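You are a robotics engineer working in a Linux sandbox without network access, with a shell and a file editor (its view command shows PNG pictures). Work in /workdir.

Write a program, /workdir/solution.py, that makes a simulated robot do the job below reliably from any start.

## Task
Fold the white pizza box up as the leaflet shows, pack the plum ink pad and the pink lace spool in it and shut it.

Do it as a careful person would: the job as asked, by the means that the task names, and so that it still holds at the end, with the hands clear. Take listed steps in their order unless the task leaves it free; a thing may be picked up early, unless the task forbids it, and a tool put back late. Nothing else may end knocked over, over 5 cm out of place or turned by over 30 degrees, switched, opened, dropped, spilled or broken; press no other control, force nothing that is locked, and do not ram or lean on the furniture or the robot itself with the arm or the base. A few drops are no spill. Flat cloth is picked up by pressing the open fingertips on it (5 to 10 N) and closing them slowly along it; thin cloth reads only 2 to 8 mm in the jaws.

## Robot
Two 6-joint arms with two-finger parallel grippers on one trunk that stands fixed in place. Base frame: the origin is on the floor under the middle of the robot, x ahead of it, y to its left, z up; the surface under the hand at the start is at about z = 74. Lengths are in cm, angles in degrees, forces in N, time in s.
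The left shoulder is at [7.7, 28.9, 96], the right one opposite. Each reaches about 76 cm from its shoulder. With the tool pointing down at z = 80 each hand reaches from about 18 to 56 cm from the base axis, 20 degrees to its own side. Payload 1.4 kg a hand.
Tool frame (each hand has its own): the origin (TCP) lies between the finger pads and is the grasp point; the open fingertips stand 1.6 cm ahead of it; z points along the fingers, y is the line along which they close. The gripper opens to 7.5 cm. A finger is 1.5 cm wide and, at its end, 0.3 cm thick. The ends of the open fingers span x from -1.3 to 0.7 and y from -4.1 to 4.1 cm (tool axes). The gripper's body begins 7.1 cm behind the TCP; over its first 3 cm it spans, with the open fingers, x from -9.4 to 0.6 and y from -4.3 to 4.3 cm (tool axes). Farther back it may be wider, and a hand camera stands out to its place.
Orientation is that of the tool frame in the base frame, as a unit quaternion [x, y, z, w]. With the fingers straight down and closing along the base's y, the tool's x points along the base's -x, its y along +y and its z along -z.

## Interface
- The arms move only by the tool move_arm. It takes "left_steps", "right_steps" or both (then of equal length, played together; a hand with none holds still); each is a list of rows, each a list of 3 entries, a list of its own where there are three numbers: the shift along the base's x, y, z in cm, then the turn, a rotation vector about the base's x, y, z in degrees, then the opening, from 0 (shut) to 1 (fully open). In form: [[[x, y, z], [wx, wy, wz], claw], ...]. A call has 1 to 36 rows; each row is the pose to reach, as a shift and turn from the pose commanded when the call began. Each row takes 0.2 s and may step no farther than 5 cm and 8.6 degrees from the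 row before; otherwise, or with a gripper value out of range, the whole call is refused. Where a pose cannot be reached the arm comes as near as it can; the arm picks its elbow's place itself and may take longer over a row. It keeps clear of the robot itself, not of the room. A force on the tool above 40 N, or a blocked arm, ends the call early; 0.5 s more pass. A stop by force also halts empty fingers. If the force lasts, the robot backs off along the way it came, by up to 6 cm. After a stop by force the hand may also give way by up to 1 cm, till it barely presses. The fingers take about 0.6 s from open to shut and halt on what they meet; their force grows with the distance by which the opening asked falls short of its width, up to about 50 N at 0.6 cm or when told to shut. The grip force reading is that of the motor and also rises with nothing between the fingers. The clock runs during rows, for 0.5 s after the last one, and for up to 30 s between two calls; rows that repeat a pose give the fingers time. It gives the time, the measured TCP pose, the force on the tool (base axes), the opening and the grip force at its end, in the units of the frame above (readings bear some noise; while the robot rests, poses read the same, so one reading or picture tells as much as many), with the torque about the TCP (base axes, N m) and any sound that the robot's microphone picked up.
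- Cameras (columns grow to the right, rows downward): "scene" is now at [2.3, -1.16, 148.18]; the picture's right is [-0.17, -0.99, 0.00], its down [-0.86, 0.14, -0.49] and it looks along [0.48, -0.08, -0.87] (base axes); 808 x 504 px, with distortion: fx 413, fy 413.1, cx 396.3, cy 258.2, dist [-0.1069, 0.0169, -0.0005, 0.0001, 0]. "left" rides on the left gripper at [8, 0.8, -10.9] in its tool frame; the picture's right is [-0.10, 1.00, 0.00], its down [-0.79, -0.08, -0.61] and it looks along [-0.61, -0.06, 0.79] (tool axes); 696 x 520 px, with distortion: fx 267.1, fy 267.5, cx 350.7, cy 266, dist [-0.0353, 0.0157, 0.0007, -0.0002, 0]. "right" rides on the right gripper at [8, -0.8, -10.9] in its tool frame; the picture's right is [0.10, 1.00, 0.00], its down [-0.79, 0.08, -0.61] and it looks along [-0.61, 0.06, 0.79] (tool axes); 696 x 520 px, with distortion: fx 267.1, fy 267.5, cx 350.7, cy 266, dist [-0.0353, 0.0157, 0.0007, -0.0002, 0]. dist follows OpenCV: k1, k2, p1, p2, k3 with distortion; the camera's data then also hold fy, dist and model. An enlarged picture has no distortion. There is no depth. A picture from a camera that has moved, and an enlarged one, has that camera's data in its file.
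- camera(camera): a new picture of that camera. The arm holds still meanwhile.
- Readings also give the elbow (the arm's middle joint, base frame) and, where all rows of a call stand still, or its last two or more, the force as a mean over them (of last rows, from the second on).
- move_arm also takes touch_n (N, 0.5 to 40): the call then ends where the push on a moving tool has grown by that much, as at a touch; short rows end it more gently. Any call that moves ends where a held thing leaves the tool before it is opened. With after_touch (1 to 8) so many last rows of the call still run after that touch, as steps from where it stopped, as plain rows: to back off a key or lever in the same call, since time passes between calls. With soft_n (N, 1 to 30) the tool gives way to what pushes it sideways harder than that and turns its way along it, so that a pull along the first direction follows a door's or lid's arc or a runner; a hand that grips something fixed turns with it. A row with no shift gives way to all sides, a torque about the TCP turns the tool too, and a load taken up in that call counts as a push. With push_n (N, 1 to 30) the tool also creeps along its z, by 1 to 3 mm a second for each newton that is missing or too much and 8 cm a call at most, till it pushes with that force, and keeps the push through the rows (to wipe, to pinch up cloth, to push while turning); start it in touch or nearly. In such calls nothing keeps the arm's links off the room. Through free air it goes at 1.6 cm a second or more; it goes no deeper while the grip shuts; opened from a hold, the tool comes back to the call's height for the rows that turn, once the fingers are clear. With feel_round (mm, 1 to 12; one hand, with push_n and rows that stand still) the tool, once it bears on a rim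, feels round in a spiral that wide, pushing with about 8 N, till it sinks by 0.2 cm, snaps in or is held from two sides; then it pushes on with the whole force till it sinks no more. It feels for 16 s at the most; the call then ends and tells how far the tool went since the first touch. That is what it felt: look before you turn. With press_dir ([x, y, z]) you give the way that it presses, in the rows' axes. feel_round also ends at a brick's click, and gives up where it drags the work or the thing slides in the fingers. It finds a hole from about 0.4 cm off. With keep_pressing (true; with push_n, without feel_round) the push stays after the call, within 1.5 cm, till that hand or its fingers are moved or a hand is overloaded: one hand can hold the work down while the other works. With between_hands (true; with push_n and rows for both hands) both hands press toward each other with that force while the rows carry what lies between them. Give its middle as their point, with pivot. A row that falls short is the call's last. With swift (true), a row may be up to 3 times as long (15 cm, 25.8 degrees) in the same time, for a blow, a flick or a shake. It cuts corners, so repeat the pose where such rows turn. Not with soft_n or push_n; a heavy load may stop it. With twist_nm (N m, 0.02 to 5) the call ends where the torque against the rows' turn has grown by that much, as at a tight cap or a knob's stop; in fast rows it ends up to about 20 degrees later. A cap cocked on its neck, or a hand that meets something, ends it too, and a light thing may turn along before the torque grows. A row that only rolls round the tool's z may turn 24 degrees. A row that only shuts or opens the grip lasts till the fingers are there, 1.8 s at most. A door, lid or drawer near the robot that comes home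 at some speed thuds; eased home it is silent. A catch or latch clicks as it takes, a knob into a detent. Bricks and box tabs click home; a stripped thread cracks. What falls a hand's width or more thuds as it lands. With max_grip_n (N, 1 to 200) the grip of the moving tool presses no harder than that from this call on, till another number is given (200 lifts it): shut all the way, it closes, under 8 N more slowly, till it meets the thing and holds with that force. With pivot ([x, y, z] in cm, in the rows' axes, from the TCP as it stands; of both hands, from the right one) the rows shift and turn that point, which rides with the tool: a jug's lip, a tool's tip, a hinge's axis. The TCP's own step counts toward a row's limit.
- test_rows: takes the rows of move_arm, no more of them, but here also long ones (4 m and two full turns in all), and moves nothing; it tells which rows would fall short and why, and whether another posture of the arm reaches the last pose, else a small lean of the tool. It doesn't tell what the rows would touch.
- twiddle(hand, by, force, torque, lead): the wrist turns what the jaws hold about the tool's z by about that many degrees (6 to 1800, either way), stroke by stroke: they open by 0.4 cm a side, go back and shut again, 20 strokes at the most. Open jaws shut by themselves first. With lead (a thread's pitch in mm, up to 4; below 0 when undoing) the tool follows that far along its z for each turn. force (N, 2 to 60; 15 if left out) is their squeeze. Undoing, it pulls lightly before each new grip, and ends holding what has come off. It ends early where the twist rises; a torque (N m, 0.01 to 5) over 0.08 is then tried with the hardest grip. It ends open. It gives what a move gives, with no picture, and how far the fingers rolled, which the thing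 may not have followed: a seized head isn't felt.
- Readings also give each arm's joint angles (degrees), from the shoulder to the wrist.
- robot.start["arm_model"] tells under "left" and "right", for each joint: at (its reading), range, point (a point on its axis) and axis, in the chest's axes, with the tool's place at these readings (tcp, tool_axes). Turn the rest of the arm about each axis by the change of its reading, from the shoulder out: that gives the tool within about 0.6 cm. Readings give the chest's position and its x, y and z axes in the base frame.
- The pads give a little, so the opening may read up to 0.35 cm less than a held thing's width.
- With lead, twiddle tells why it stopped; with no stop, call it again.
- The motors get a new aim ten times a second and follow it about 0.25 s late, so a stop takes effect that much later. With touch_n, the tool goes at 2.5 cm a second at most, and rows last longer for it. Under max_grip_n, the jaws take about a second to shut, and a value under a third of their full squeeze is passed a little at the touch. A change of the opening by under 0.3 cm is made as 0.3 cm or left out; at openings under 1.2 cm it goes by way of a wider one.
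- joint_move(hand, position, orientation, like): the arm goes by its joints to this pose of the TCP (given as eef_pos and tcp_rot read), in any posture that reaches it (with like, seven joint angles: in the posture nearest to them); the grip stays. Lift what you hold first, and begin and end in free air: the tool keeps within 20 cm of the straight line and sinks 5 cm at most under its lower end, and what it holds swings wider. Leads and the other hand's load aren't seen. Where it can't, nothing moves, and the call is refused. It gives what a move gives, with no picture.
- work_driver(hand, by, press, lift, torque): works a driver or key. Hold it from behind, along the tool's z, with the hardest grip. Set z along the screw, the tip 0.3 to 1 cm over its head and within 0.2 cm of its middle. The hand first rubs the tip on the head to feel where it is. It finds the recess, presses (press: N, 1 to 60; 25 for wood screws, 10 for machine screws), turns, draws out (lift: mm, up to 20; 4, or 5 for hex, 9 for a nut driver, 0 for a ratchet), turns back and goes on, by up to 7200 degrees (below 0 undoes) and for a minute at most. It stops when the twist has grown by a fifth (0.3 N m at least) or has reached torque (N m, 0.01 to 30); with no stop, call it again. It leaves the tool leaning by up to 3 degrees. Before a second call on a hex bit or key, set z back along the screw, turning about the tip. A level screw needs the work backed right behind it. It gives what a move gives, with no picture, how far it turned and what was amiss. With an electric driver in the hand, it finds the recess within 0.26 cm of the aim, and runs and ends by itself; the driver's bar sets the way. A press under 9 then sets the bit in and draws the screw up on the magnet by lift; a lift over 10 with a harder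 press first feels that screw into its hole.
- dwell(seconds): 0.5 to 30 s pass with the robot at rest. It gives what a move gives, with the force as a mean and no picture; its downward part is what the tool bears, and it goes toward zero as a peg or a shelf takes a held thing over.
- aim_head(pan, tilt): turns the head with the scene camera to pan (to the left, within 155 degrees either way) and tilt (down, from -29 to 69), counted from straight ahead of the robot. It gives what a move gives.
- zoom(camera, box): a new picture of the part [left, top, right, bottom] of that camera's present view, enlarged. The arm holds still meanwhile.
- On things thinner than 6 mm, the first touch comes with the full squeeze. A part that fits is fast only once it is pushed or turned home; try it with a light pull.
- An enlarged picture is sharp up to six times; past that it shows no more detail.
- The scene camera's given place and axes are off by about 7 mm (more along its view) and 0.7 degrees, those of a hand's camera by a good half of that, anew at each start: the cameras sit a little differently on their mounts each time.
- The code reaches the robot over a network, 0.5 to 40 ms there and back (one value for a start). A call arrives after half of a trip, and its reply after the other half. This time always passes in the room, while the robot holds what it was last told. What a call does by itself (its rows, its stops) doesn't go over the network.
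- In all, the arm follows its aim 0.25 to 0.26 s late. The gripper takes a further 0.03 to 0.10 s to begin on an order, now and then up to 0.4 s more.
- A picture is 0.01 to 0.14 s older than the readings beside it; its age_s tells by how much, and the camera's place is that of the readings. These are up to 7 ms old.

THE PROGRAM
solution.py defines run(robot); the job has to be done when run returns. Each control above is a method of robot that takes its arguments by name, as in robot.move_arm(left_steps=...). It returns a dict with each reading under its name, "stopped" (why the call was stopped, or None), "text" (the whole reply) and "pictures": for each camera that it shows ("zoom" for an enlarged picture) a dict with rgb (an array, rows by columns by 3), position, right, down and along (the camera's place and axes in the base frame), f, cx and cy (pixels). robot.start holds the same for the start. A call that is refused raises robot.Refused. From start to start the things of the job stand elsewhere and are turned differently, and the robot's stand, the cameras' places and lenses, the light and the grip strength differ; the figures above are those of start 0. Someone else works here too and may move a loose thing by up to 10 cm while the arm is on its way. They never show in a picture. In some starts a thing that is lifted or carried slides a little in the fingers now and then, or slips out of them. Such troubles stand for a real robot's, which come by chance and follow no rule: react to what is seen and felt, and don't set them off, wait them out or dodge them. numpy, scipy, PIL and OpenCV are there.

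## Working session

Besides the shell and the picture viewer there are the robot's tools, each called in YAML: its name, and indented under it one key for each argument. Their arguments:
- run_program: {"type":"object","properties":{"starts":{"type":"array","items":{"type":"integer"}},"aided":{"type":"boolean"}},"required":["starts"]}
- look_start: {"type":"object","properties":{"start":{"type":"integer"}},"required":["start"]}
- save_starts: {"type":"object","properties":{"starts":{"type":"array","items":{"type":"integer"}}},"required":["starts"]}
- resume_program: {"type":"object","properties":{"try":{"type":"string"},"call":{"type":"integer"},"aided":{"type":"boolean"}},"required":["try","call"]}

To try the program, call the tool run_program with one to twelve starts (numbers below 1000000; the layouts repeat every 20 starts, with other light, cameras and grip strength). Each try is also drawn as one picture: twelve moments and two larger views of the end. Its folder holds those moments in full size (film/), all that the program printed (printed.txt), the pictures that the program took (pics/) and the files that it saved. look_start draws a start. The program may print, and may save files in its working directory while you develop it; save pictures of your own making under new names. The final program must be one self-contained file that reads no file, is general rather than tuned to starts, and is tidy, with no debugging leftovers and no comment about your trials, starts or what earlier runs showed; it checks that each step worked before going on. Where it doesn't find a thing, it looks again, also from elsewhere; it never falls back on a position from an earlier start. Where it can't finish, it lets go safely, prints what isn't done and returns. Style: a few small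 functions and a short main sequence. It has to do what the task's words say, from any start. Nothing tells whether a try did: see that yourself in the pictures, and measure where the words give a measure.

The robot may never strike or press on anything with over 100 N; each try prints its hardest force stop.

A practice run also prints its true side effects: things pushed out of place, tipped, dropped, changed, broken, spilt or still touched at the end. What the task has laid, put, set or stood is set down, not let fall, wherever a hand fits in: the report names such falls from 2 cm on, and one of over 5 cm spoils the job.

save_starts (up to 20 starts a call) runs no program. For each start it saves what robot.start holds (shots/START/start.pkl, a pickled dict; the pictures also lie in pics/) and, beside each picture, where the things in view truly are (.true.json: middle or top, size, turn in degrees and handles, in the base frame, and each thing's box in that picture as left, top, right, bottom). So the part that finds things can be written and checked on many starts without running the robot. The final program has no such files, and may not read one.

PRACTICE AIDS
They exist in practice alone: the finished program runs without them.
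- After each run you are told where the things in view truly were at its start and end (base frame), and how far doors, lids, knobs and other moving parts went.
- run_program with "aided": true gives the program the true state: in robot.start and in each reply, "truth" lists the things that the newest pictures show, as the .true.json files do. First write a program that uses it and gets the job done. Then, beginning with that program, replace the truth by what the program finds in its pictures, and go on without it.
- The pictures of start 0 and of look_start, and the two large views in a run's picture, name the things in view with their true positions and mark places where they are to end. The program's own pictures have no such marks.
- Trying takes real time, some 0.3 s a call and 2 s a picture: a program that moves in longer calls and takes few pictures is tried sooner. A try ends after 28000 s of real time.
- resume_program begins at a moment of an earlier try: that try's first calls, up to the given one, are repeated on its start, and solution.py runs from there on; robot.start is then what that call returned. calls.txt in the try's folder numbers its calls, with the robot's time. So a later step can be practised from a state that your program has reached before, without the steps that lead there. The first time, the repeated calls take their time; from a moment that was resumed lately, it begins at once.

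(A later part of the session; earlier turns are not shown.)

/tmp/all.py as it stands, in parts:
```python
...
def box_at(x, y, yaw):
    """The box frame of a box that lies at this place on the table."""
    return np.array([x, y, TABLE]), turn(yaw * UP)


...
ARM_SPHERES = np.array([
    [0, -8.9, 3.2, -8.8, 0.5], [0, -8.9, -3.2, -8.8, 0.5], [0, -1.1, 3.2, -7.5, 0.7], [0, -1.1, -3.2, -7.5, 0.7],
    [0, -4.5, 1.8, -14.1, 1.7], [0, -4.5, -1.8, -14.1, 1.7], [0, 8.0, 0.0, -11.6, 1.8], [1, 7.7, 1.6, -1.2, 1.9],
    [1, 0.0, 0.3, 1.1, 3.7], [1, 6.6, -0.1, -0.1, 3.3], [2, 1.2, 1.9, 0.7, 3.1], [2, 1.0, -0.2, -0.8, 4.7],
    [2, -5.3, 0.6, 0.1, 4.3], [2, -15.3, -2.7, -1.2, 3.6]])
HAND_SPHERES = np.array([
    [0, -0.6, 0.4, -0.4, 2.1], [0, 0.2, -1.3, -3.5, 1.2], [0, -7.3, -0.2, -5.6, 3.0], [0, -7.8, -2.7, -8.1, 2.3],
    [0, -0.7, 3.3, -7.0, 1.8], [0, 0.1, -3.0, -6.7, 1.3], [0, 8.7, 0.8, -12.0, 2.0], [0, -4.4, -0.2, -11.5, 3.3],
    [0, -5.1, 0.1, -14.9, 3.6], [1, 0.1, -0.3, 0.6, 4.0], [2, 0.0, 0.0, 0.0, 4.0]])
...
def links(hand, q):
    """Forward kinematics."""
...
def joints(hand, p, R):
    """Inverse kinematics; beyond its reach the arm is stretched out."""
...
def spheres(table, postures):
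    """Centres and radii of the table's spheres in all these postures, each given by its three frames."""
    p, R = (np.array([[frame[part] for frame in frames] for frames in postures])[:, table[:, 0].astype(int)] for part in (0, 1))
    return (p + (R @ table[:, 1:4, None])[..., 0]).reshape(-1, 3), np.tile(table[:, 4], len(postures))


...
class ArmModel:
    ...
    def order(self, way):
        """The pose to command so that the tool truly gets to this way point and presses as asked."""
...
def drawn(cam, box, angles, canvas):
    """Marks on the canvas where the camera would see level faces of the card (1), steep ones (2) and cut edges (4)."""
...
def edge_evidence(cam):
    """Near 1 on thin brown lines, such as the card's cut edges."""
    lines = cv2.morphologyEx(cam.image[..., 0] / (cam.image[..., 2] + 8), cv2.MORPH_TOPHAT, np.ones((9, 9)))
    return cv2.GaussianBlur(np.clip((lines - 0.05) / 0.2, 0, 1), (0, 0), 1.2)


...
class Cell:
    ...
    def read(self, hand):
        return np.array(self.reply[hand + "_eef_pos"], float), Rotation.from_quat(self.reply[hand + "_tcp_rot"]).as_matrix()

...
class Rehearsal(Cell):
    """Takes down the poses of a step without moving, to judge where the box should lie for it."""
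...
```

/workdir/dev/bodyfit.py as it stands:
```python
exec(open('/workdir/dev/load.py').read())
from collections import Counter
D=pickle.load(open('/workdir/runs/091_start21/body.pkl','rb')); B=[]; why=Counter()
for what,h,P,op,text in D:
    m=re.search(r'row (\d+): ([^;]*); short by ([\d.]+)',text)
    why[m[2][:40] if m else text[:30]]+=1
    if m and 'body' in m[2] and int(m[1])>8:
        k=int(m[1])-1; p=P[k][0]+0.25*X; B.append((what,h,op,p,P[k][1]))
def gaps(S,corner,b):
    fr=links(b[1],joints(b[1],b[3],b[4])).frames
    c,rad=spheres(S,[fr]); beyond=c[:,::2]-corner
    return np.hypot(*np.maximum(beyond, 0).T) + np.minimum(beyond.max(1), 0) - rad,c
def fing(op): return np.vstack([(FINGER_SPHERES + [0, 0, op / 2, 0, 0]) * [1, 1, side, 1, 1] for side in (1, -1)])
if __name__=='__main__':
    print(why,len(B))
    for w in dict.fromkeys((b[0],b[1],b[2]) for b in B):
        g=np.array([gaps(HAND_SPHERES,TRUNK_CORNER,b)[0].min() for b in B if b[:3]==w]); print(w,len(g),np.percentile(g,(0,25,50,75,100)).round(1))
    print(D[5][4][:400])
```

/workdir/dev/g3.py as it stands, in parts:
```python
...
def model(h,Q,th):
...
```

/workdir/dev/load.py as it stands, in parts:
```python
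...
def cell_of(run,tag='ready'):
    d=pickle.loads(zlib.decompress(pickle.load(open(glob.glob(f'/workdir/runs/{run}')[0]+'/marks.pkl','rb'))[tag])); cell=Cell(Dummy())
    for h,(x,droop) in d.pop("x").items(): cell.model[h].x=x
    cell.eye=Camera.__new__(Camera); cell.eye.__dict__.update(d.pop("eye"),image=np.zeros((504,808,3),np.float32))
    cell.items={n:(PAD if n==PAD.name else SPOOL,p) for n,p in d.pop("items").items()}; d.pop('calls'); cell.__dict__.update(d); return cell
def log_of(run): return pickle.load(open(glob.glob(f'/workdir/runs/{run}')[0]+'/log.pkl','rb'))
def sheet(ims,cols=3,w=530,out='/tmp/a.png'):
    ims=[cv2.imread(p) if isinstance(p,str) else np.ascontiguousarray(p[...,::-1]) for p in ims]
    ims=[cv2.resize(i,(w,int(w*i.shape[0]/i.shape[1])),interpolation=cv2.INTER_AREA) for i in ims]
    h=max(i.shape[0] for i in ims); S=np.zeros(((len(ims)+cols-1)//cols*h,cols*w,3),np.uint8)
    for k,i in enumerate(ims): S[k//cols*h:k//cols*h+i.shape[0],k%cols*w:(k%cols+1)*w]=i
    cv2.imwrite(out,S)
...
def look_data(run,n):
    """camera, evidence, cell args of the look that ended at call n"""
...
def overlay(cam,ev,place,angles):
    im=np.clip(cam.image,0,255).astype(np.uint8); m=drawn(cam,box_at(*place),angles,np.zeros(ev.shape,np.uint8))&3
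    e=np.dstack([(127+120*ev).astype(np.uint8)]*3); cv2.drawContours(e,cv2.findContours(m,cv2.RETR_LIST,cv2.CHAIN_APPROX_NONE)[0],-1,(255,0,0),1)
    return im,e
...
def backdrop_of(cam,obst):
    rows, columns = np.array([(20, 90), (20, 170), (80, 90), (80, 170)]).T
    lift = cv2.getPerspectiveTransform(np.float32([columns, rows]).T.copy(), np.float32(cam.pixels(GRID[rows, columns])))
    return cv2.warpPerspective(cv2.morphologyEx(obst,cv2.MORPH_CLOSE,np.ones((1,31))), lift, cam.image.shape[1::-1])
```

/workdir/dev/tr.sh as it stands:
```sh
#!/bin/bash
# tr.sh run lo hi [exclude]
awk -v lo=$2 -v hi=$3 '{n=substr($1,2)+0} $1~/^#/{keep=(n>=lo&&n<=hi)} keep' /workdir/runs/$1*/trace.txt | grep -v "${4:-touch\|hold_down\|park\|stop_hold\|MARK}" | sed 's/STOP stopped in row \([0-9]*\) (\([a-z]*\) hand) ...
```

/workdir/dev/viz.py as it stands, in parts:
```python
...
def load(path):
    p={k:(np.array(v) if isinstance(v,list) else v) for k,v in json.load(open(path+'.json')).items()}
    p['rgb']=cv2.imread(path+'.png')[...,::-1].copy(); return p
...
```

```bash
cd /workdir && cat > /tmp/t3.py <<'E'
__name__='x'
exec(open('/workdir/dev/bodyfit.py').read())
C=[spheres(np.vstack([ARM_SPHERES,fing(b[2])]),[links(b[1],joints(b[1],b[3],b[4])).frames]) for b in B]
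c=np.array([x[0] for x in C]); rad=C[0][1]
def G(x):
    beyond=c[...,::2]-x[:2]; return np.hypot(*np.maximum(beyond,0).transpose(2,0,1))+np.minimum(beyond.max(2),0)-rad-x[2]
r=least_squares(lambda x:G(x).min(1),[15.8,85.6,0],loss='soft_l1',f_scale=.3); g=G(r.x); print(r.x,np.percentile(g.min(1),(0,5,25,50,75,95,100)).round(1))
for w in dict.fromkeys((b[0],b[1],b[2]) for b in B):
    I=[i for i,b in enumerate(B) if b[:3]==w]; print(w,len(I),np.percentile(g[I].min(1),(0,50,100)).round(1),Counter(g[I].argmin(1).tolist()).most_common(3))
o=np.argsort(-abs(g.min(1)))[:12]
for i in o: print(B[i][:3],g[i].min().round(1),g[i].argmin(),c[i,g[i].argmin()].round(1))
E
python3 /tmp/t3.py
```

```text
[ 31.9  101.09 -15.73] [-1.3 -0.8 -0.3 -0.   0.3  0.8  1.4]
('fold the far front ear in', 'left', 0) 8 [-0.1  0.5  0.8] [(6, 8)]
('fold the near back ear in', 'left', 0) 2 [-0.9 -0.9 -0.9] [(6, 2)]
('raise the back wall', 'left', 0) 4 [-0.4 -0.2 -0.1] [(6, 4)]
('shut', 'left', 0) 5 [0.3 0.5 0.6] [(6, 5)]
('lift the front', 'left', 5) 8 [0.1 0.4 0.6] [(6, 8)]
('raise the front wall', 'left', 5) 3 [0.1 0.5 0.6] [(6, 3)]
('lock the inner wall', 'left', 5) 4 [0.3 0.6 0.9] [(6, 4)]
('fold the near wing in', 'left', 5) 1 [-0.5 -0.5 -0.5] [(6, 1)]
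('fold the far wing in', 'left', 5) 6 [-0.6 -0.4  0.5] [(6, 6)]
('fold the flap in', 'left', 5) 1 [-0.2 -0.2 -0.2] [(6, 1)]
('fold the near front ear in', 'left', 7.5) 8 [-0.7 -0.2 -0. ] [(16, 6), (18, 1), (14, 1)]
('crease the near side', 'right', 0) 19 [-0.9 -0.1  1. ] [(6, 7), (18, 4), (2, 4)]
('bend the far side', 'right', 0) 12 [-0.9  0.1  1.2] [(2, 6), (6, 3), (0, 2)]
('stand the far side up', 'right', 0) 20 [-0.8  0.2  1.4] [(2, 9), (6, 3), (18, 3)]
('bend the near side', 'right', 0) 18 [-1.1 -0.5  0.6] [(6, 8), (14, 4), (16, 3)]
('stand the near side up', 'right', 0) 16 [-1.3 -0.4  0.3] [(14, 7), (6, 4), (2, 3)]
('fold the far front ear in', 'right', 0) 2 [-0.1 -0.   0. ] [(2, 2)]
('fold the near front ear in', 'right', 0) 2 [-1.2 -1.  -0.8] [(6, 2)]
('fold the far back ear in', 'right', 0) 7 [0.1 0.4 0.8] [(6, 7)]
('raise the front wall', 'right', 0) 8 [-0.1  0.   0.4] [(6, 8)]
('lock the inner wall', 'right', 0) 12 [-0.2  0.   0.3] [(6, 12)]
('raise the back wall', 'right', 0) 4 [0.3 0.4 0.7] [(6, 4)]
('crease the far side', 'right', 5) 18 [-0.6 -0.2  0.2] [(14, 8), (16, 7), (17, 2)]
('fold the near back ear in', 'right', 7.5) 4 [-0.3 -0.2  0.8] [(21, 4)]
('fold the near wing in', 'right', 7.5) 3 [-0.1  0.2  0.3] [(18, 3)]
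('shut', 'right', 7.5) 6 [0.1 0.4 0.6] [(6, 6)]
('pack', 'right', 7.5) 20 [-0.6 -0.   0.3] [(14, 8), (15, 5), (18, 3)]
('stand the far side up', 'right', 0) 1.4 2 [18.3 -3.  82.8]
('stand the near side up', 'right', 0) -1.3 6 [16.5 -1.6 85.8]
('bend the far side', 'right', 0) 1.2 2 [18.1  1.8 81.5]
('bend the far side', 'right', 0) 1.2 0 [17.4 11.9 87. ]
('fold the near front ear in', 'right', 0) -1.2 6 [ 16.8 -14.1  82.8]
('bend the near side', 'right', 0) -1.1 6 [16.9 -9.6 79. ]
('bend the far side', 'right', 0) 1.1 2 [17.9 10.9 81.6]
('crease the near side', 'right', 0) 1.0 17 [17.8  3.1 85.2]
('bend the near side', 'right', 0) -1.0 6 [17.   4.8 84.3]
('fold the near back ear in', 'left', 0) -0.9 6 [17.  38.1 85.4]
('bend the far side', 'right', 0) -0.9 6 [17.  -4.7 79.2]
('crease the near side', 'right', 0) -0.9 6 [ 17.1 -10.5  82.1]
```

```bash
cd /workdir && cat > /tmp/t3.py <<'E'
__name__='x'
exec(open('/workdir/dev/bodyfit.py').read())
def fit(table,name):
    C=[spheres(np.vstack([table,fing(b[2])]),[links(b[1],joints(b[1],b[3],b[4])).frames]) for b in B]
    c=np.array([x[0] for x in C]); rad=C[0][1]
    def G(x):
        beyond=c[...,::2]-x[:2]; return np.hypot(*np.maximum(beyond,0).transpose(2,0,1))+np.minimum(beyond.max(2),0)-rad
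    r=least_squares(lambda x:G(x).min(1),[15.8,88],loss='soft_l1',f_scale=.3); g=G(r.x); print(name,r.x,np.percentile(g.min(1),(0,5,25,50,75,95,100)).round(1))
    for i in np.argsort(-abs(g.min(1)))[:8]: print('  ',B[i][:3],g[i].min().round(1),g[i].argmin(),c[i,g[i].argmin()].round(1))
    return r.x
x=fit(ARM_SPHERES,'arm'); fit(HAND_SPHERES,'hand')
# clear poses
cl=[(what,h,op,P[-1][0],P[-1][1]) for what,h,P,op,text in D if 'every row' in text]
g=np.array([gaps(np.vstack([ARM_SPHERES,fing(b[2])]),x,b)[0].min() for b in cl]); print('clear',np.percentile(g,(0,5,25,50,100)).round(1))
for i in np.argsort(g)[:6]:
    gg,c=gaps(np.vstack([ARM_SPHERES,fing(cl[i][2])]),x,cl[i]); print(cl[i][:3],gg.argmin(),c[gg.argmin()].round(1))
E
python3 /tmp/t3.py
```

```text
arm [16.21 85.45] [-1.3 -0.8 -0.3 -0.   0.3  0.9  1.5]
   ('bend the far side', 'right', 0) 1.5 0 [17.4 11.9 87. ]
   ('stand the far side up', 'right', 0) 1.3 2 [18.3 -3.  82.8]
   ('stand the near side up', 'right', 0) -1.3 6 [16.5 -1.6 85.8]
   ('fold the near front ear in', 'right', 0) -1.2 6 [ 16.8 -14.1  82.8]
   ('bend the far side', 'right', 0) 1.2 2 [18.1  1.8 81.5]
   ('bend the near side', 'right', 0) -1.1 6 [16.9 -9.6 79. ]
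   ('crease the near side', 'right', 0) 1.1 17 [17.9  4.5 84.9]
   ('shut', 'right', 7.5) 1.1 6 [ 18.1 -37.6  87.6]
hand [15.42 85.51] [-1.8 -1.1 -0.4  0.   0.4  1.2  2.1]
   ('stand the far side up', 'right', 0) 2.1 14 [18.1 -3.4 84.5]
   ('crease the near side', 'right', 0) 1.9 14 [17.9  4.5 84.9]
   ('bend the far side', 'right', 0) 1.9 4 [19.1  7.1 80.4]
   ('crease the near side', 'right', 0) 1.9 14 [17.9  6.3 83.9]
   ('stand the far side up', 'right', 0) 1.9 4 [19.1 -0.4 80.7]
   ('crease the near side', 'right', 0) 1.8 14 [17.8 -0.1 84.4]
   ('stand the far side up', 'right', 0) 1.8 14 [17.8 13.4 84.5]
   ('crease the near side', 'right', 0) 1.8 14 [17.8  3.1 85.2]
clear [-0.9  0.2  1.1  2.7  9.4]
('crease the near side', 'right', 0) 6 [ 17.2 -14.4  82.7]
('stand the near side up', 'right', 0) 14 [16.2 16.1 85.1]
('stand the near side up', 'right', 0) 14 [16.  -3.6 85.9]
('fold the far wing in', 'left', 5) 6 [14.4  5.2 87.3]
('fold the flap in', 'left', 5) 6 [13.6 19.1 87.3]
('stand the near side up', 'right', 0) 14 [16.6 12.6 86.1]
```

```bash
cd /workdir && cat > /tmp/t3.py <<'E'
__name__='x'
exec(open('/workdir/dev/bodyfit.py').read())
log,_=log_of('090_start21')
for n in (106,118,130,142):
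    r=[x for x in log if x[0]==n][0][4]
    p,R=np.array(r['right_eef_pos']),Rotation.from_quat(r['right_tcp_rot']).as_matrix()
    g,c=gaps(np.vstack([ARM_SPHERES,fing(6)]),np.array([16.2,85.45]),(0,'right',6,p,R)); print(g.min().round(1),g.argmin(),c[g.argmin()].round(1),p)
cell=cell_of('090_start21','crease the near side'); r=[x for x in log if x[0]==101][0]; cell.reply={**cell.reply,**r[4]}
R=Rehearsal(cell,partial(crease_side,s=1,attempt=0))
for st in R.stages:
    if 'right' in st:
        p,Rr=cell.model['right'].order(st['right']); g,c=gaps(np.vstack([ARM_SPHERES,fing(6)]),np.array([16.2,85.45]),(0,'right',6,p,Rr)); print(g.min().round(1),g.argmin(),c[g.argmin()].round(1),p)
for b in B:
    if b[:3]==('crease the far side', 'right', 5): print(b[3].round(1),joints('right',b[3],b[4]).round(0))
E
python3 /tmp/t3.py
```

```text
0.5 18 [16.7 -9.4 86.4] [22.89 -8.73 80.2 ]
0.4 18 [16.8 -9.3 86.2] [22.97 -8.59 79.98]
0.7 18 [17.5 -9.5 84.9] [23.61 -8.76 78.67]
0.6 18 [17.4 -9.5 85.1] [23.54 -8.8  78.88]
2.2 15 [18.6 -9.6 87.3] [22.87 -8.58 84.15]
-0.2 18 [16.6 -9.4 83.3] [22.75 -8.6  77.07]
-0.2 17 [15.7 -7.7 85.8] [22.73 -8.61 76.06]
-0.6 17 [15.9 -7.9 85.4] [22.93 -9.07 75.74]
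1.6 17 [18.4 -6.7 85.3] [26.93 -7.21 76.77]
2.5 17 [19.3 -6.2 85.3] [28.36 -6.55 77.39]
3.1 17 [19.3 -6.  87.4] [28.37 -6.08 79.45]
5.1 18 [21.5 -7.3 87.4] [28.86 -6.03 82.8 ]
7.1 18 [22.3 -7.2 90.2] [29.62 -5.93 85.51]
9.9 18 [23.6 -6.8 93. ] [30.81 -5.67 88.24]
13.0 14 [29.3 -5.9 88.9] [32.49 -5.19 90.83]
14.7 14 [30.6 -5.5 90.5] [33.84 -4.77 92.38]
11.3 14 [26.9 -6.3 90.6] [30.41 -5.57 91.8 ]
6.3 14 [23.1 -7.8 86.4] [26.55 -7.12 87.66]
2.8 14 [19.6 -9.2 84.7] [23.13 -8.49 85.97]
5.8 14 [19.7 -9.2 90.8] [23.19 -8.51 92.01]
[19.7  3.7 83.5] [ 61.  11. 136.  -1.  67. -36.]
[21.9  1.5 75. ] [ 60.  28. 149. -41.  79. -12.]
[22.4  1.5 77.5] [ 61.  21. 141. -17.  83. -13.]
[19.   7.  86.6] [ 67.  12. 124.   9.  76. -21.]
[22.6 -4.6 76.1] [ 49.  18. 152. -22.  66. -43.]
[22.1 -4.6 77.4] [ 47.  15. 152. -18.  60. -48.]
[23.1 -5.5 75.7] [ 45.  20. 148. -11.  59. -59.]
[21.1 -5.5 82.2] [ 52.  -1. 150.   1.  68. -47.]
[22.6  3.5 74.6] [ 65.  30. 142. -33.  88. -14.]
[22.6  3.5 80. ] [ 65.  17. 138. -15.  90.  -9.]
[19.3 -9.4 84. ] [ 43. -10. 151.  17.  57. -55.]
[18.8 -9.4 87. ] [ 43. -22. 154.  18.  56. -54.]
[19.9 -1.9 84.5] [ 54.   1. 141.   9.  61. -51.]
[19.4 -1.9 85.5] [ 54.   1. 137.  16.  59. -52.]
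[19.8  3.7 83.3] [ 63.  14. 128.  11.  70. -40.]
[18.8  3.7 87.3] [ 65.   8. 125.  20.  72. -38.]
[22.1 12.4 76.3] [ 69.  37. 115.  -8.  86. -17.]
[22.1 12.4 82. ] [ 70.  28. 114.   2.  88. -18.]
```

```bash
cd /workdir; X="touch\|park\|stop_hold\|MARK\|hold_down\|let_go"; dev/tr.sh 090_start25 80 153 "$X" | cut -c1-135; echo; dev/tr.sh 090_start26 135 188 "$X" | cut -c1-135
```

```text
#81 look [40.4 6.8 9.3] [-0.1 1.8 0.3] fit 0.99
#83 look [40.4 6.7 9.1] [-0.1 1.7 0.1] fit 0.99
#87 lift_edge<crease_side L[11.56 -3.42 2.95]|2 w6.0 [40.5 5 9 0 ] F[-0.2 -1.1 -1.8]
#93 lift_edge<crease_side L[11.24 -3.48 1.75]|8 w6.0 [40.5 5 9 0 ] F[-0.6 0.3 -3.9]
#94 lift_edge<crease_side L[9.89 -3.49 1.73]|11 w6.0 [40.5 5 9 0 ] F[-10.2 0.2 -4.6]
#95 lift_edge<crease_side [38.5 4.7 9 39 ] far=8 near=39 back=12 lid=5 nw=4 F[-8.6 0.7 -2.3]
#97 lift_edge<crease_side [40.5 5.3 9 0 ] far=0 near=9 back=0 lid=-0 nw=1
#97 lift_edge<crease_side STOP stopped in row 4 (right hand): the force on the tool passed its limit at 40 N (the readings are from aft
Stopped: stopped in row 4 (right hand): the force on the tool passed 
#98 back_off<withdraw [40.5 5.3 9 0 ]
#101 back_off<withdraw [39.7 5.2 9 0 ]
#104 look [39.5 7 8.9] [-0.2 1.8 -0.1] fit 0.99 near=11/9
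== crease the near side #69-104 at [40 7 9.] near=11/9
#106 look [39.5 7 8.9] [-0.2 1.8 -0.1] fit 0.99
#109 lift_edge<crease_side R[-11.26 -4.62 3.04]|2 w6.0 [39.7 5.2 9 0 ] F[ 1.3 4.2 -8.4]
#115 lift_edge<crease_side R[-11.29 -4.63 1.88]|15 w6.0 [39.7 5.2 9 0 ] F[ 1.7 3 -10.1]
#116 lift_edge<crease_side R[-9.88 -4.7 1.92]|16 w6.0 [39.8 5.2 9 0 ] near=7 F[10.3 2.1 -6.8]
#117 lift_edge<crease_side [41.9 5.7 8 40 ] far=40 near=56 back=13 lid=6 fw=5 F[ 2.9 -1.3 0.1]
#119 lift_edge<crease_side [39.9 5.4 8 5 ] far=5 near=29 back=0 lid=0 fw=2 F[-0.1 -0.7 1.4]
#124 look [39.7 7.2 8.1] [-0.1 1.8 0.1] fit 1.00 near=29/29 far=11
== crease the far side #104-124 at [40 7 8.] far=11
#126 look [39.7 7.1 7.9] [-0.1 1.7 -0.1] fit 1.00
#131 bend_side L[14.76 0.85 4.39]|2 w0.0 [40 5.5 8 0 ]
#132 bend_side L[11.45 0.79 5.09]|13 w1.9 [39.9 5.5 8 0 ] far=69
#134 bend_side L[14.4 0.61 9.67]|3 w0.0 [40 5.5 8 0 ] far=53
#139 look [39.8 7.3 8.1] [-0.2 1.8 0.1] fit 1.00 far=14/53
#141 look [39.8 7.3 8.1] [-0.2 1.8 0.1] fit 1.00
#145 bend_side L[14.74 0.81 4.39]|5 w0.0 [40.1 5.7 8 0 ]
#146 bend_side L[9.58 1.1 4 ]|11 w1.9 [40.1 5.7 8 0 ] far=100
#148 bend_side L[14.47 0.74 9.48]|1 w0.0 [40.1 5.7 8 0 ] far=58
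#153 look [39.9 7.5 8.3] [-0.2 1.8 0.3] fit 1.00 far=57/58
== bend the far side #124-153 at [40 8 8.] far=57/58

#135 look [44.2 12.3 7.7] [0.3 0.4 -0.3] fit 1.00 near=30/31 far=10/11
== crease the far side #115-135 at [44 12 8.] far=10/11
#136 drag<carry<make_room L[-3.55 4.85 10.7 ]|2 w0.0 R[-2.97 -15.54 10.77]|6 w0.0 [43.9 11.9 8 0 ]
#137 look [44.2 12.3 7.7] [0.3 0.4 -0.3] fit 1.00
#138 drag<carry<make_room L[-3.57 4.91 2.6 ]|3 w0.0 R[-2.74 -15.56 2.77]|4 w0.0 [43.9 11.9 8 0 ]
#143 drag<carry<make_room L[-5.92 0.07 1.78]|6 w0.0 R[-8.19 -20.09 1.81]|5 w0.0 [41.9 7.2 1 0 ]
#144 drag<carry<make_room L[-5.48 0.33 10.38]|3 w0.0 R[-8.09 -20.06 10.39]|3 w0.0 [41.9 7.3 1 0 ]
#146 look [42.2 7.7 1.2] [0.3 0.4 0.2] fit 1.00
#147 drag<carry<make_room L[-2.89 4.94 10.77]|1 w0.0 R[-0.85 -15.68 10.69]|2 w0.0 [41.9 7.3 1 0 ]
#148 look [42.2 7.7 1 ] [0.3 0.4 0 ] fit 1.00
#149 drag<carry<make_room L[-2.87 4.84 2.86]|2 w0.0 R[-1.02 -15.57 2.7 ]|2 w0.0 [41.9 7.3 1 0 ]
#158 drag<carry<make_room L[-3.68 0.68 1.81]|7 w0.0 R[-3.63 -19.59 1.84]|6 w0.0 [40.9 3.7 -3 0 ]
#159 drag<carry<make_room L[-3.32 1.02 10.52]|3 w0.0 R[-3.83 -19.58 10.36]|4 w0.0 [40.9 3.7 -3 0 ]
#161 look [41.2 4.2 -2.7] [0.3 0.5 0.3] fit 1.00
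#162 drag<carry<make_room L[-2.33 5.66 10.69]|2 w0.0 R[0.05 -15.1 10.64]|2 w0.0 [40.9 3.7 -3 0 ]
#163 look [41.2 4.2 -2.7] [0.3 0.5 0.3] fit 1.00
#164 drag<carry<make_room L[-2.28 5.77 2.65]|2 w0.0 R[0.17 -15.09 2.83]|2 w0.0 [40.9 3.7 -3 0 ]
#172 drag<carry<make_room L[-2.98 8.23 1.9 ]|8 w0.0 R[-3.52 -12.65 1.91]|2 w0.0 [39.7 5.6 -8 0 ]
#173 drag<carry<make_room L[-2.72 7.92 10.49]|3 w0.0 R[-3.58 -12.83 10.38]|3 w0.0 [39.7 5.6 -8 0 ]
#175 look [40 6.1 -8.4] [0.3 0.5 -0.4] fit 1.00
#177 look [40 6.1 -8.4] [0.3 0.5 -0.4] fit 1.00
#180 bend_side L[14.57 0.81 4.11]|8 w0.0 [39.8 5.7 -8 0 ]
#181 bend_side L[11.46 0.55 5.43]|12 w1.8 [39.8 5.7 -8 0 ] far=72
#183 bend_side L[14.23 0.65 10.05]|4 w0.0 [39.8 5.7 -8 0 ] far=58
#188 look [40.2 6.2 -8.4] [0.3 0.5 -0.4] fit 1.00 far=60
== bend the far side #135-188 at [40 6 -8.] far=60
```

```bash
cd /workdir && cat > /tmp/t1.py <<'E'
exec(open('/workdir/dev/load.py').read())
run='090_start25'; cell=cell_of(run,'bend the far side'); ims=[]
cam,ev,(place,angles,free),out,r=look_data(run,139); bd=backdrop_of(cam,cell.obstacles)
gains={1:ev,2:np.maximum(ev,-.15),4:edge_evidence(cam)*(ev!=0)}
for a in (0,7,14,21,28,35,42,49,53,57,63):
    m=drawn(cam,box_at(*out[0]),{**angles,'far':a},bd.copy()); print(a,[round(float(g[(m&k)>0].sum())) for k,g in gains.items()])
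for a in (14,53):
    im,e=overlay(cam,ev,out[0],{**angles,'far':a}); ims.append(e[:260,:560])
ims+=[im[:260,:560],np.dstack([(255*gains[4]).astype(np.uint8)]*3)[:260,:560]]
sheet(ims,cols=2,w=760)
E
python3 /tmp/t1.py
```

```text
0 [182481, 0, 351]
7 [183817, 0, 346]
14 [184781, 0, 345]
21 [184332, 0, 341]
28 [183786, 0, 341]
35 [183671, 0, 337]
42 [184213, 0, 337]
49 [184746, 0, 337]
53 [184798, 0, 338]
57 [184274, 0, 337]
63 [183340, 0, 337]
```

View /tmp/a.png

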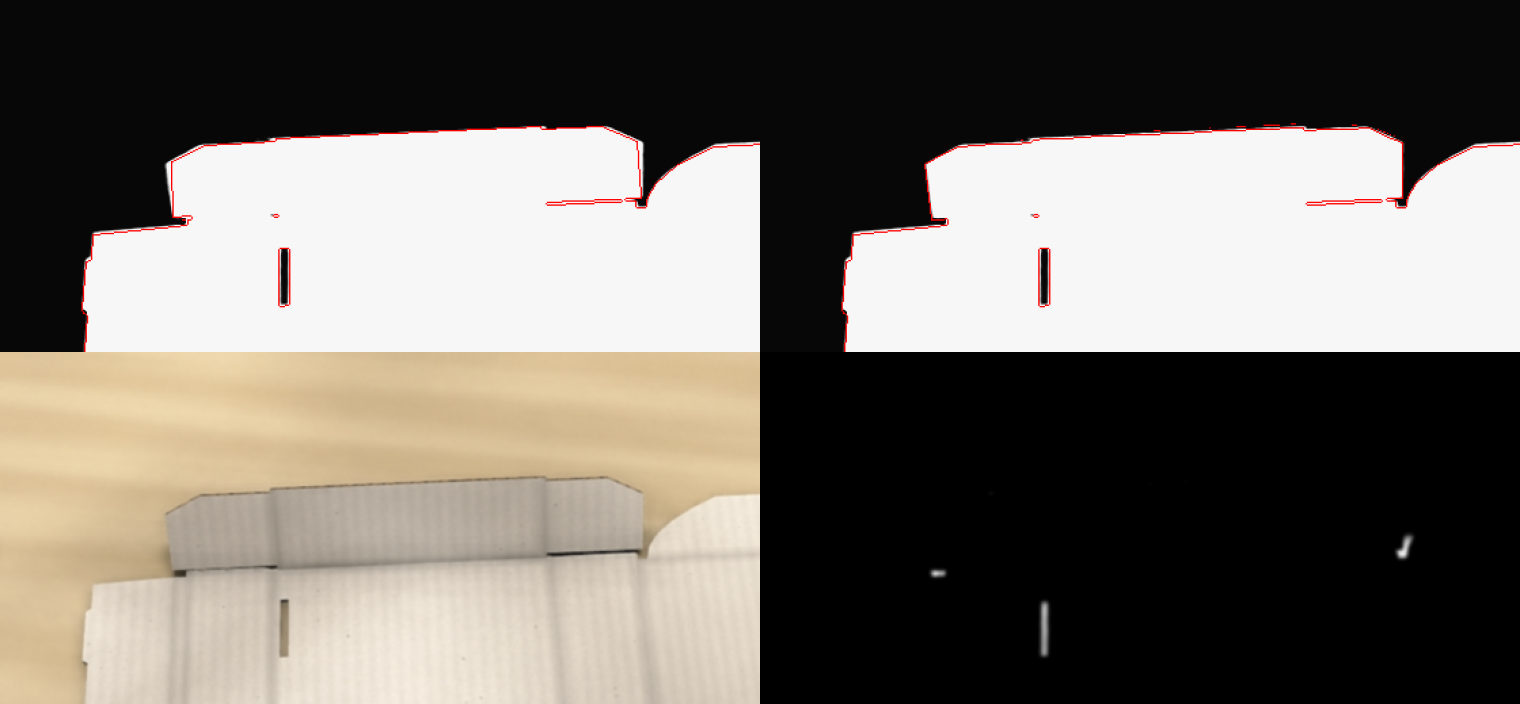

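```bash
cd /workdir && X="touch\|park\|stop_hold\|MARK\|hold_down\|let_go\|pinch_wall\|release_wall\|carry"; dev/tr.sh 090_start25 272 370 "$X" | cut -c1-125; echo; dev/tr.sh 090_start26 302 389 "$X" | cut -c1-125; echo;  dev/tr.sh 090_start27 250 341 "$X" | cut -c1-125
```

```text
#272 look [40.2 5.9 0.8] [-0.2 1.8 -0.2] fit 0.99 near=92/92 nbe=90
== fold the near back ear in #256-272 at [40 6 1.] nbe=90
#274 look [40.2 5.9 0.8] [-0.2 1.8 -0.2] fit 0.99
#279 lift_edge<lift_front L[-0.11 16.04 3.06]|2 w6.0 [40.4 4.1 1 0 ] F[ 1.8 -0.7 -6.7]
#283 lift_edge<lift_front L[-0.38 15.89 1.86]|6 w6.0 [40.4 4.2 1 0 ] F[ 1.1 -1.1 -7.2]
#284 lift_edge<lift_front L[-0.41 14.59 2.01]|14 w6.1 [40.4 4.2 1 0 ] F[ 2.2 -14.7 -9.5]
#285 lift_edge<lift_front L[-0.31 13.77 5.04]|14 w6.1 [40.4 4.1 0 0 ] front=4 top=15 inner=14 F[ 1.4 -12.1 -1.2]
#287 lift_edge<lift_front L[-0.18 17.48 10.57]|3 w6.0 [40.4 4.1 0 0 ] front=0 top=0 inner=-0 F[-0.3 -0 1.3]
#292 look [40.3 5.9 0.3] [-0.1 1.8 0.3] fit 0.99 inner=-2/-0
#294 look [40.3 5.9 0.5] [-0.1 1.8 0.5] fit 0.99
#299 lift_edge<lift_front L[-0.28 16.11 3.21]|2 w6.0 [40.5 4.2 0 0 ] F[ 4.1 -1.6 -14.3]
#303 lift_edge<lift_front L[-0.41 15.81 1.84]|8 w6.0 [40.5 4.2 0 0 ] F[ 1 -0.6 -6.5]
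#304 lift_edge<lift_front L[-0.45 14.55 1.97]|15 w6.1 [40.5 4.2 0 0 ] F[ 1.7 -15.7 -8.1]
#305 lift_edge<lift_front L[-0.28 13.47 5.11]|14 w6.1 [40.5 4.1 0 0 ] top=20 inner=20 F[ 0.7 -12.2 0.5]
#307 lift_edge<lift_front L[-0.1 17.37 10.98]|2 w6.0 [40.5 4.1 0 0 ] top=7 inner=7 F[ 0.8 -0.4 -2.7]
#312 look [40.4 5.9 0 ] [-0.1 1.8 0 ] fit 0.99 inner=15/7
== lift the front #272-312 at [40 6 0.] front=0/0 inner=15/7
#314 look [40.4 5.9 0 ] [-0.1 1.8 0 ] fit 0.99
#318 Rf L[-0.76 21.05 5.1 ]|2 w6.0 [40.7 4.4 0 0 ]
#319 Rf L[-0.86 14.05 3.59]|3 w6.0 [40.7 4.4 0 0 ] front=4 top=9
#320 Rf L[-1.21 6.87 8.21]|26 w6.0 [40.7 4.4 0 0 ] ffe=114 nfe=114 front=91
#322 Rf L[-0.69 19.92 14.16]|3 w6.0 [40.7 4.4 0 0 ] ffe=90 nfe=90 front=52
#327 look [40.6 6.2 -0.2] [-0.1 1.8 -0.2] fit 0.99 inner=24/8 front=48/52
== raise the front wall #312-327 at [41 6 -0.] front=48/52 front=48/52 front=48/52 inner=24/8
#329 look [40.6 6.2 0 ] [-0.1 1.8 0 ] fit 0.99
#333 rf L[-5.5 20.46 4.75]|3 w4.0 [40.9 4.7 0 0 ]
#334 rf L[-5.45 8.33 6.26]|16 w4.8 [40.9 4.7 0 0 ] ffe=110 nfe=110 front=91 top=22 inner=18
#335 rf L[-4.99 6.24 5.36]|29 w3.2 [40.9 4.6 0 0 ] ffe=107 nfe=107 top=64 inner=50
Stopped: the hand is not where it should be
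#336 back_off<withdraw L[-3.84 6.3 8.77]|7 w5.3 [40.9 4.6 0 0 ] ffe=90 nfe=90 front=62 top=41 inner=27
#336 back_off<withdraw STOP ['left hand out of reach, approached as far as the arm can: row 8 (row 8: joint 4 at its end (1 i
Stopped: out of reach
#339 back_off<withdraw [41.1 4.5 0 0 ]
#342 look [40.9 6.3 0.4] [-0.2 1.8 0.4] fit 0.99 front=76/52
#344 look [40.9 6.3 0.4] [-0.2 1.8 0.4] fit 1.00
#348 rf L[-5.55 20.46 4.73]|3 w4.0 [41.3 4.8 0 0 ]
#349 rf L[-5.25 8.42 5.57]|11 w4.7 [41.3 4.8 0 0 ] front=90
#350 rf L[-5.08 7.33 5.1 ]|1 w3.5 [41.1 4.9 1 0 ] front=88 top=72 inner=44
#350 rf left-tool 12 left
#351 rf L[-5.31 7.09 5.06]|2 w3.2 R[-1.27 -3.58 2.21]|3 w0.0 [40.9 5 2 0 ] top=78 inner=48
#351 rf left-tool 10 left
#352 rf L[-5.49 6.92 4.8 ]|7 w3.1 R[-1.22 -3.54 2.21]|4 w0.0 [40.6 5 1 0 ] front=90 top=86
#352 rf left-tool 12 left
#353 rf L[-5.27 6.59 4.25]|18 w2.9 R[-1.42 -3.81 1.75]|21 w0.0 [40.6 4.9 0 0 ] ffe=94 nfe=94 top=90
#354 press<rf L[-5.58 7.23 3.62]|2 w2.6 [40.4 5 0 0 ] ffe=90 nfe=90 top=97 inner=54
#354 press<rf left-tool 9 left
#355 press<rf L[-5.36 6.94 3.57]|13 w2.5 R[-1.36 -3.77 1.74]|21 w0.0 [40.5 4.9 0 0 ]
#356 press<rf L[-5.37 7.06 3.6 ]|4 w2.4 [40.5 4.9 0 0 ] inner=55
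#361 press<rf L[-4.95 6.55 3.88]|1 w1.6 [40.9 3.6 0 1 ] top=80 inner=86
#361 press<rf left-tool 7 left
#362 press<rf L[-4.72 7.13 4.06]|5 w1.2 [41.1 3.9 0 1 ] top=71 inner=102
#363 press<rf L[-4.91 7.23 3.28]|20 w1.8 [41 4 0 0.] inner=108
#364 press<rf L[-4.63 7.47 3.93]|4 w0.9 [41.2 4.2 0 0 ] top=70 inner=110
#365 press<rf L[-5.35 7.36 3.28]|22 w1.8 [40.6 4.2 1 0 ] top=90 inner=90 heard: click, click
#366 press<rf L[-4.77 6.98 3.34]|2 w1.8 [40.6 4.1 1 0 ]
#367 rf L[-5.04 6.54 14.62]|2 w6.0 [40.6 4.1 1 0 ]
#370 look [40.6 5.9 0.4] [-0 1.8 -0.6] fit 0.99 front=90/89
== lock the inner wall #327-370 at [41 6 0.] front=90/89

#302 look [40.2 5 -5.8] [0.3 0.5 0.2] fit 1.00 near=92/92 nbe=90/89
== fold the near back ear in #287-302 at [40 5 -6.] nbe=90/89
#304 look [40.2 5 -5.8] [0.3 0.5 0.2] fit 1.00
#307 lift_edge<lift_front L[-0.18 16.14 2.97]|3 w6.0 [39.9 4.6 -6 0 ] F[ 2.3 -1 -5.7]
#311 lift_edge<lift_front L[-0.4 15.88 1.88]|9 w6.0 [39.9 4.6 -6 0 ] F[ 2.2 -1.2 -8.9]
#312 lift_edge<lift_front L[-0.31 14.51 2.02]|15 w6.1 [39.9 4.6 -6 0 ] F[ 2.6 -14.7 -9.4]
#313 lift_edge<lift_front L[-0.22 13.85 4.98]|14 w6.1 [39.9 4.6 -6 0 ] front=3 top=14 inner=14 F[ 0.9 -12 0.4]
#315 lift_edge<lift_front L[-0.08 17.38 10.64]|2 w6.0 [40 4.6 -6 0 ] front=0 top=-0 inner=-0 F[-0.2 0 0.3]
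#320 look [40.3 5 -6 ] [0.3 0.4 -0 ] fit 1.00 inner=-2/-0
#322 look [40.3 5.1 -6 ] [0.3 0.5 -0 ] fit 1.00
#325 lift_edge<lift_front L[-0.1 16.08 3.14]|3 w6.0 [40 4.6 -6 0 ] F[ 4.6 -1.4 -11.1]
#329 lift_edge<lift_front L[-0.3 15.89 1.88]|8 w6.0 [40 4.6 -6 0 ] F[ 1.6 -1 -7.4]
#330 lift_edge<lift_front L[-0.21 14.44 2.01]|16 w6.1 [40 4.6 -6 0 ] F[ 1.5 -15.3 -7.2]
#331 lift_edge<lift_front L[-0.01 13.39 5.26]|14 w6.1 [40.1 4.5 -6 0 ] top=21 inner=18 F[ 1 -12.4 -2.2]
#333 lift_edge<lift_front L[-0.07 17.26 10.87]|3 w6.0 [40.1 4.5 -6 0 ] top=6 inner=5 F[-0.3 0.2 1 ]
#338 look [40.4 5 -6.5] [0.3 0.5 -0.5] fit 1.00 inner=12/5
== lift the front #302-338 at [40 5 -7.] front=0/-0 inner=12/5
#340 look [40.4 5 -6.5] [0.3 0.5 -0.5] fit 1.00
#343 Rf L[-0.74 21.05 5.08]|3 w6.0 [40.1 4.6 -6 0 ]
#344 Rf L[-0.89 13.82 3.67]|2 w6.0 [40.1 4.6 -6 0 ] front=4 top=9 inner=8
#345 Rf L[-0.93 6.6 8.24]|21 w6.0 [40.1 4.7 -6 0 ] ffe=112 nfe=112 front=91
#347 Rf L[-0.76 19.85 14.25]|3 w6.0 [40.2 4.6 -6 0 ] ffe=90 nfe=90 front=52
#352 look [40.5 5.1 -6.3] [0.3 0.4 -0.3] fit 0.99 inner=21/7 front=49/52
== raise the front wall #338-352 at [40 5 -6.] front=49/52 front=49/52 front=49/52 inner=21/7
#354 look [40.5 5.2 -6.3] [0.3 0.5 -0.3] fit 0.99
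#357 rf L[-5.51 20.49 4.81]|3 w4.0 [40.2 4.7 -6 0 ]
#358 rf L[-5.33 8.09 6.38]|11 w4.7 [40.2 4.7 -6 0 ] ffe=104 nfe=104 front=91 top=22 inner=17
#359 rf L[-4.8 5.95 5.32]|30 w3.3 [40.2 4.7 -6 0 ] ffe=107 nfe=107 top=70 inner=42
Stopped: the hand is not where it should be
#360 back_off<withdraw L[0.65 5.22 11.4 ]|9 w5.3 [40.2 4.7 -6 0 ] ffe=90 nfe=90 front=52 top=40 inner=18
#362 back_off<withdraw [40.4 4.6 -6 0 ]
#364 look [40.7 5.1 -6.3] [0.3 0.5 -0.3] fit 1.00 front=75/52
#366 look [40.7 5.1 -6.1] [0.3 0.5 -0.1] fit 1.00
#369 rf L[-5.34 20.48 4.85]|4 w4.0 [40.5 4.7 -6 0 ]
#370 rf L[-5.32 8.15 5.91]|7 w4.7 [40.5 4.7 -6 0 ] front=90
#371 rf L[-4.88 6.64 5.23]|3 w3.3 [40.4 4.7 -6 0 ] front=89 top=88 inner=33
#371 rf left-tool 15 left
#372 rf L[-4.97 6.54 4.24]|2 w2.9 R[-1.18 -3.9 1.82]|3 w0.0 [40.2 4.8 -6 0 ] front=90 top=98 inner=43 back=0
#372 rf left-tool 11 left
#373 rf L[-4.71 6.19 3.8 ]|13 w2.9 R[-1.24 -4.26 1.38]|17 w0.0 [40.2 4.8 -6 0 ]
#374 press<rf L[-5.16 6.81 3.5 ]|4 w2.5 [40.2 4.9 -7 0 ] inner=55
#374 press<rf left-tool 9 left
#375 press<rf L[-5.11 6.64 3.45]|12 w2.5 R[-1.15 -4.19 1.37]|16 w0.0 [40.2 4.9 -7 0 ]
#376 press<rf L[-5.11 6.77 3.52]|6 w2.5 [40.2 4.9 -7 0 ]
#381 press<rf L[-4.94 6.73 3.9 ]|0 w1.5 [40.3 4.1 -6 1 ] front=89 top=77 inner=92
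#381 press<rf left-tool 7 left
#382 press<rf L[-4.71 7.34 3.97]|2 w0.8 [40.5 4.3 -7 1 ] top=70 inner=110 back=-1
#382 press<rf left-tool 5 left
#383 press<rf L[-4.72 7.32 3.97]|1 w0.8 [40.5 4.3 -7 1 ]
#384 press<rf L[-5.17 7.25 3.36]|18 w1.8 [40.3 4.3 -6 0 ] front=91 top=89 inner=90 back=0 heard: click, click
#385 press<rf L[-5.11 7.16 3.59]|2 w1.8 [40.2 4.2 -6 0 ]
#386 rf L[-4.97 6.51 14.68]|1 w6.0 [40.2 4.2 -6 0 ]
#389 look [40.6 4.6 -6.8] [0.4 0.4 -0.8] fit 1.00 front=90/89
== lock the inner wall #352-389 at [41 5 -7.] front=90/89

#250 look [36.8 7.2 1.7] [0.3 -0.4 -0.3] fit 1.00 near=92/92 nbe=90
== fold the near back ear in #234-250 at [37 7 2.] nbe=90
#252 look [36.8 7.1 1.7] [0.3 -0.5 -0.3] fit 1.00
#255 lift_edge<lift_front L[-0.05 15.85 2.91]|3 w6.0 [36.5 7.6 2 0 ] F[ 0.3 0.2 -0.5]
#258 lift_edge<lift_front L[-0.38 15.81 1.82]|5 w6.0 [36.5 7.7 2 0 ] F[ 0.8 -0.8 -5.7]
#259 lift_edge<lift_front L[-0.32 14.66 1.95]|16 w6.1 [36.5 7.7 2 0 ] F[ 1.4 -14.8 -8.1]
#260 lift_edge<lift_front L[-0.27 13.9 5.07]|12 w6.1 [36.5 7.7 2 0 ] front=3 top=16 inner=15 F[ 2.7 -12.8 -5.3]
#262 lift_edge<lift_front L[0.02 17.34 10.76]|2 w6.0 [36.5 7.7 2 0 ] front=0 top=4 inner=0 F[ 0.9 -0.3 -3.3]
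#267 look [36.8 7.2 1.5] [0.3 -0.5 -0.5] fit 0.99 inner=5/0
#269 look [36.8 7.2 1.5] [0.3 -0.5 -0.5] fit 0.99
#272 lift_edge<lift_front L[0.14 16.08 2.95]|2 w6.0 [36.5 7.8 2 0 ] F[-0.2 -0.1 -0.1]
#275 lift_edge<lift_front L[-0.37 15.89 1.91]|3 w6.0 [36.5 7.8 2 0 ] F[ 2.4 -1.3 -11.4]
#276 lift_edge<lift_front L[-0.4 14.6 2.02]|18 w6.1 [36.5 7.8 2 0 ] F[ 2.9 -16.2 -12.9]
#277 lift_edge<lift_front L[-0.32 13.05 5.27]|10 w6.1 [36.6 7.7 2 0 ] top=34 inner=16 F[ 2.1 -11.7 -4.6]
#279 lift_edge<lift_front L[0 17.34 10.93]|3 w6.0 [36.6 7.8 2 0 ] front=1 top=28 inner=3 F[ 0.3 -0.2 -1 ]
#284 look [36.9 7.4 1.3] [0.3 -0.4 -0.7] fit 0.99 inner=30/3
== lift the front #250-284 at [37 7 1.] front=0/1 inner=30/3
#286 look [36.9 7.4 1.3] [0.3 -0.4 -0.7] fit 0.99
#292 look [38.4 6.8 0.8] [0.3 -0.4 -0.2] fit 0.99
#294 look [38.4 6.8 0.6] [0.3 -0.4 -0.4] fit 0.99
#297 Rf L[-0.89 21.02 5.29]|4 w6.0 [38.1 7.4 1 0 ]
#298 Rf L[-0.76 13.9 4.22]|6 w5.9 [38.1 7.4 1 0 ] front=4
#299 Rf L[-1.26 6.56 8.6 ]|29 w6.0 [38.2 7.3 1 0 ] near=91 ffe=117 nfe=117 front=92 top=45
#301 Rf L[-0.81 19.59 14.17]|4 w6.0 [38.2 7.3 1 0 ] ffe=90 nfe=90 front=52 top=28
#306 look [38.5 6.9 0.9] [0.3 -0.5 -0.1] fit 0.99 inner=41/3 front=48/52
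== raise the front wall #284-306 at [39 7 1.] front=48/52 front=48/52 front=48/52 inner=41/3
#308 look [38.5 6.9 0.9] [0.3 -0.5 -0.1] fit 0.99
#314 look [38.5 6.6 2.4] [0.3 -0.5 -0.6] fit 0.99
#316 look [38.5 6.6 2.4] [0.3 -0.5 -0.6] fit 0.99
#319 rf L[-5.55 20.64 4.65]|1 w4.0 [38.3 7.2 3 0 ]
#320 rf L[-5.27 8.32 6.07]|13 w4.7 [38.3 7.3 3 0 ] ffe=94 nfe=94 front=91 top=38 inner=5
#321 rf L[-4.65 6.38 4.21]|15 w3.0 [38.3 7.2 3 0 ] top=98 inner=37
#322 press<rf L[-5.07 6.78 3.89]|2 w3.0 [38.2 7.4 3 0 ] inner=44
#322 press<rf left-tool 6 left
#323 press<rf L[-5.25 7.17 3.46]|3 w2.6 R[-1.27 -3.83 1.84]|2 w0.0 [38.1 7.5 2 0 ] ffe=92 nfe=92 inner=55
#323 press<rf left-tool 11 left
#324 press<rf L[-5.1 6.9 3.4]|6 w2.6 R[-1.43 -4.14 1.39]|20 w0.0 [38.1 7.4 2 0 ]
#325 press<rf L[-5.16 7.02 3.49]|6 w2.6 [38.1 7.4 2 0 ]
#330 press<rf L[-4.86 6.66 3.6 ]|2 w2.1 [38.4 6.6 2 0 ] front=89 inner=62
#330 press<rf left-tool 2 left
#331 press<rf L[-4.89 7.06 4.06]|4 w1.1 [38.4 6.5 3 2 ] top=70 inner=105 back=2
#332 press<rf L[-5.02 7.08 3.39]|20 w1.8 [38.4 6.3 2 0 ] inner=107 back=-0
#333 press<rf L[-4.74 7.22 4.04]|5 w0.9 [38.2 6.5 2 0 ] inner=109
#334 press<rf L[-5.24 7.18 3.58]|25 w1.8 [37.9 6.4 3 0 ]
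#335 press<rf L[-4.93 7.33 4.06]|3 w0.9 [37.8 6.6 3 0 ] inner=110
#336 press<rf L[-5.32 7.42 3.41]|26 w1.8 [37.5 6.7 3 0 ] front=91 top=90 inner=90 heard: click, click
#337 press<rf L[-4.74 7.02 3.44]|2 w1.8 [37.6 6.6 3 0 ]
#338 rf L[-4.85 6.46 14.72]|3 w6.0 [37.6 6.6 3 0 ]
#341 look [37.9 6.2 2.7] [0.3 -0.4 -0.3] fit 0.99 front=90/89
== lock the inner wall #306-341 at [38 6 3.] front=90/89
```

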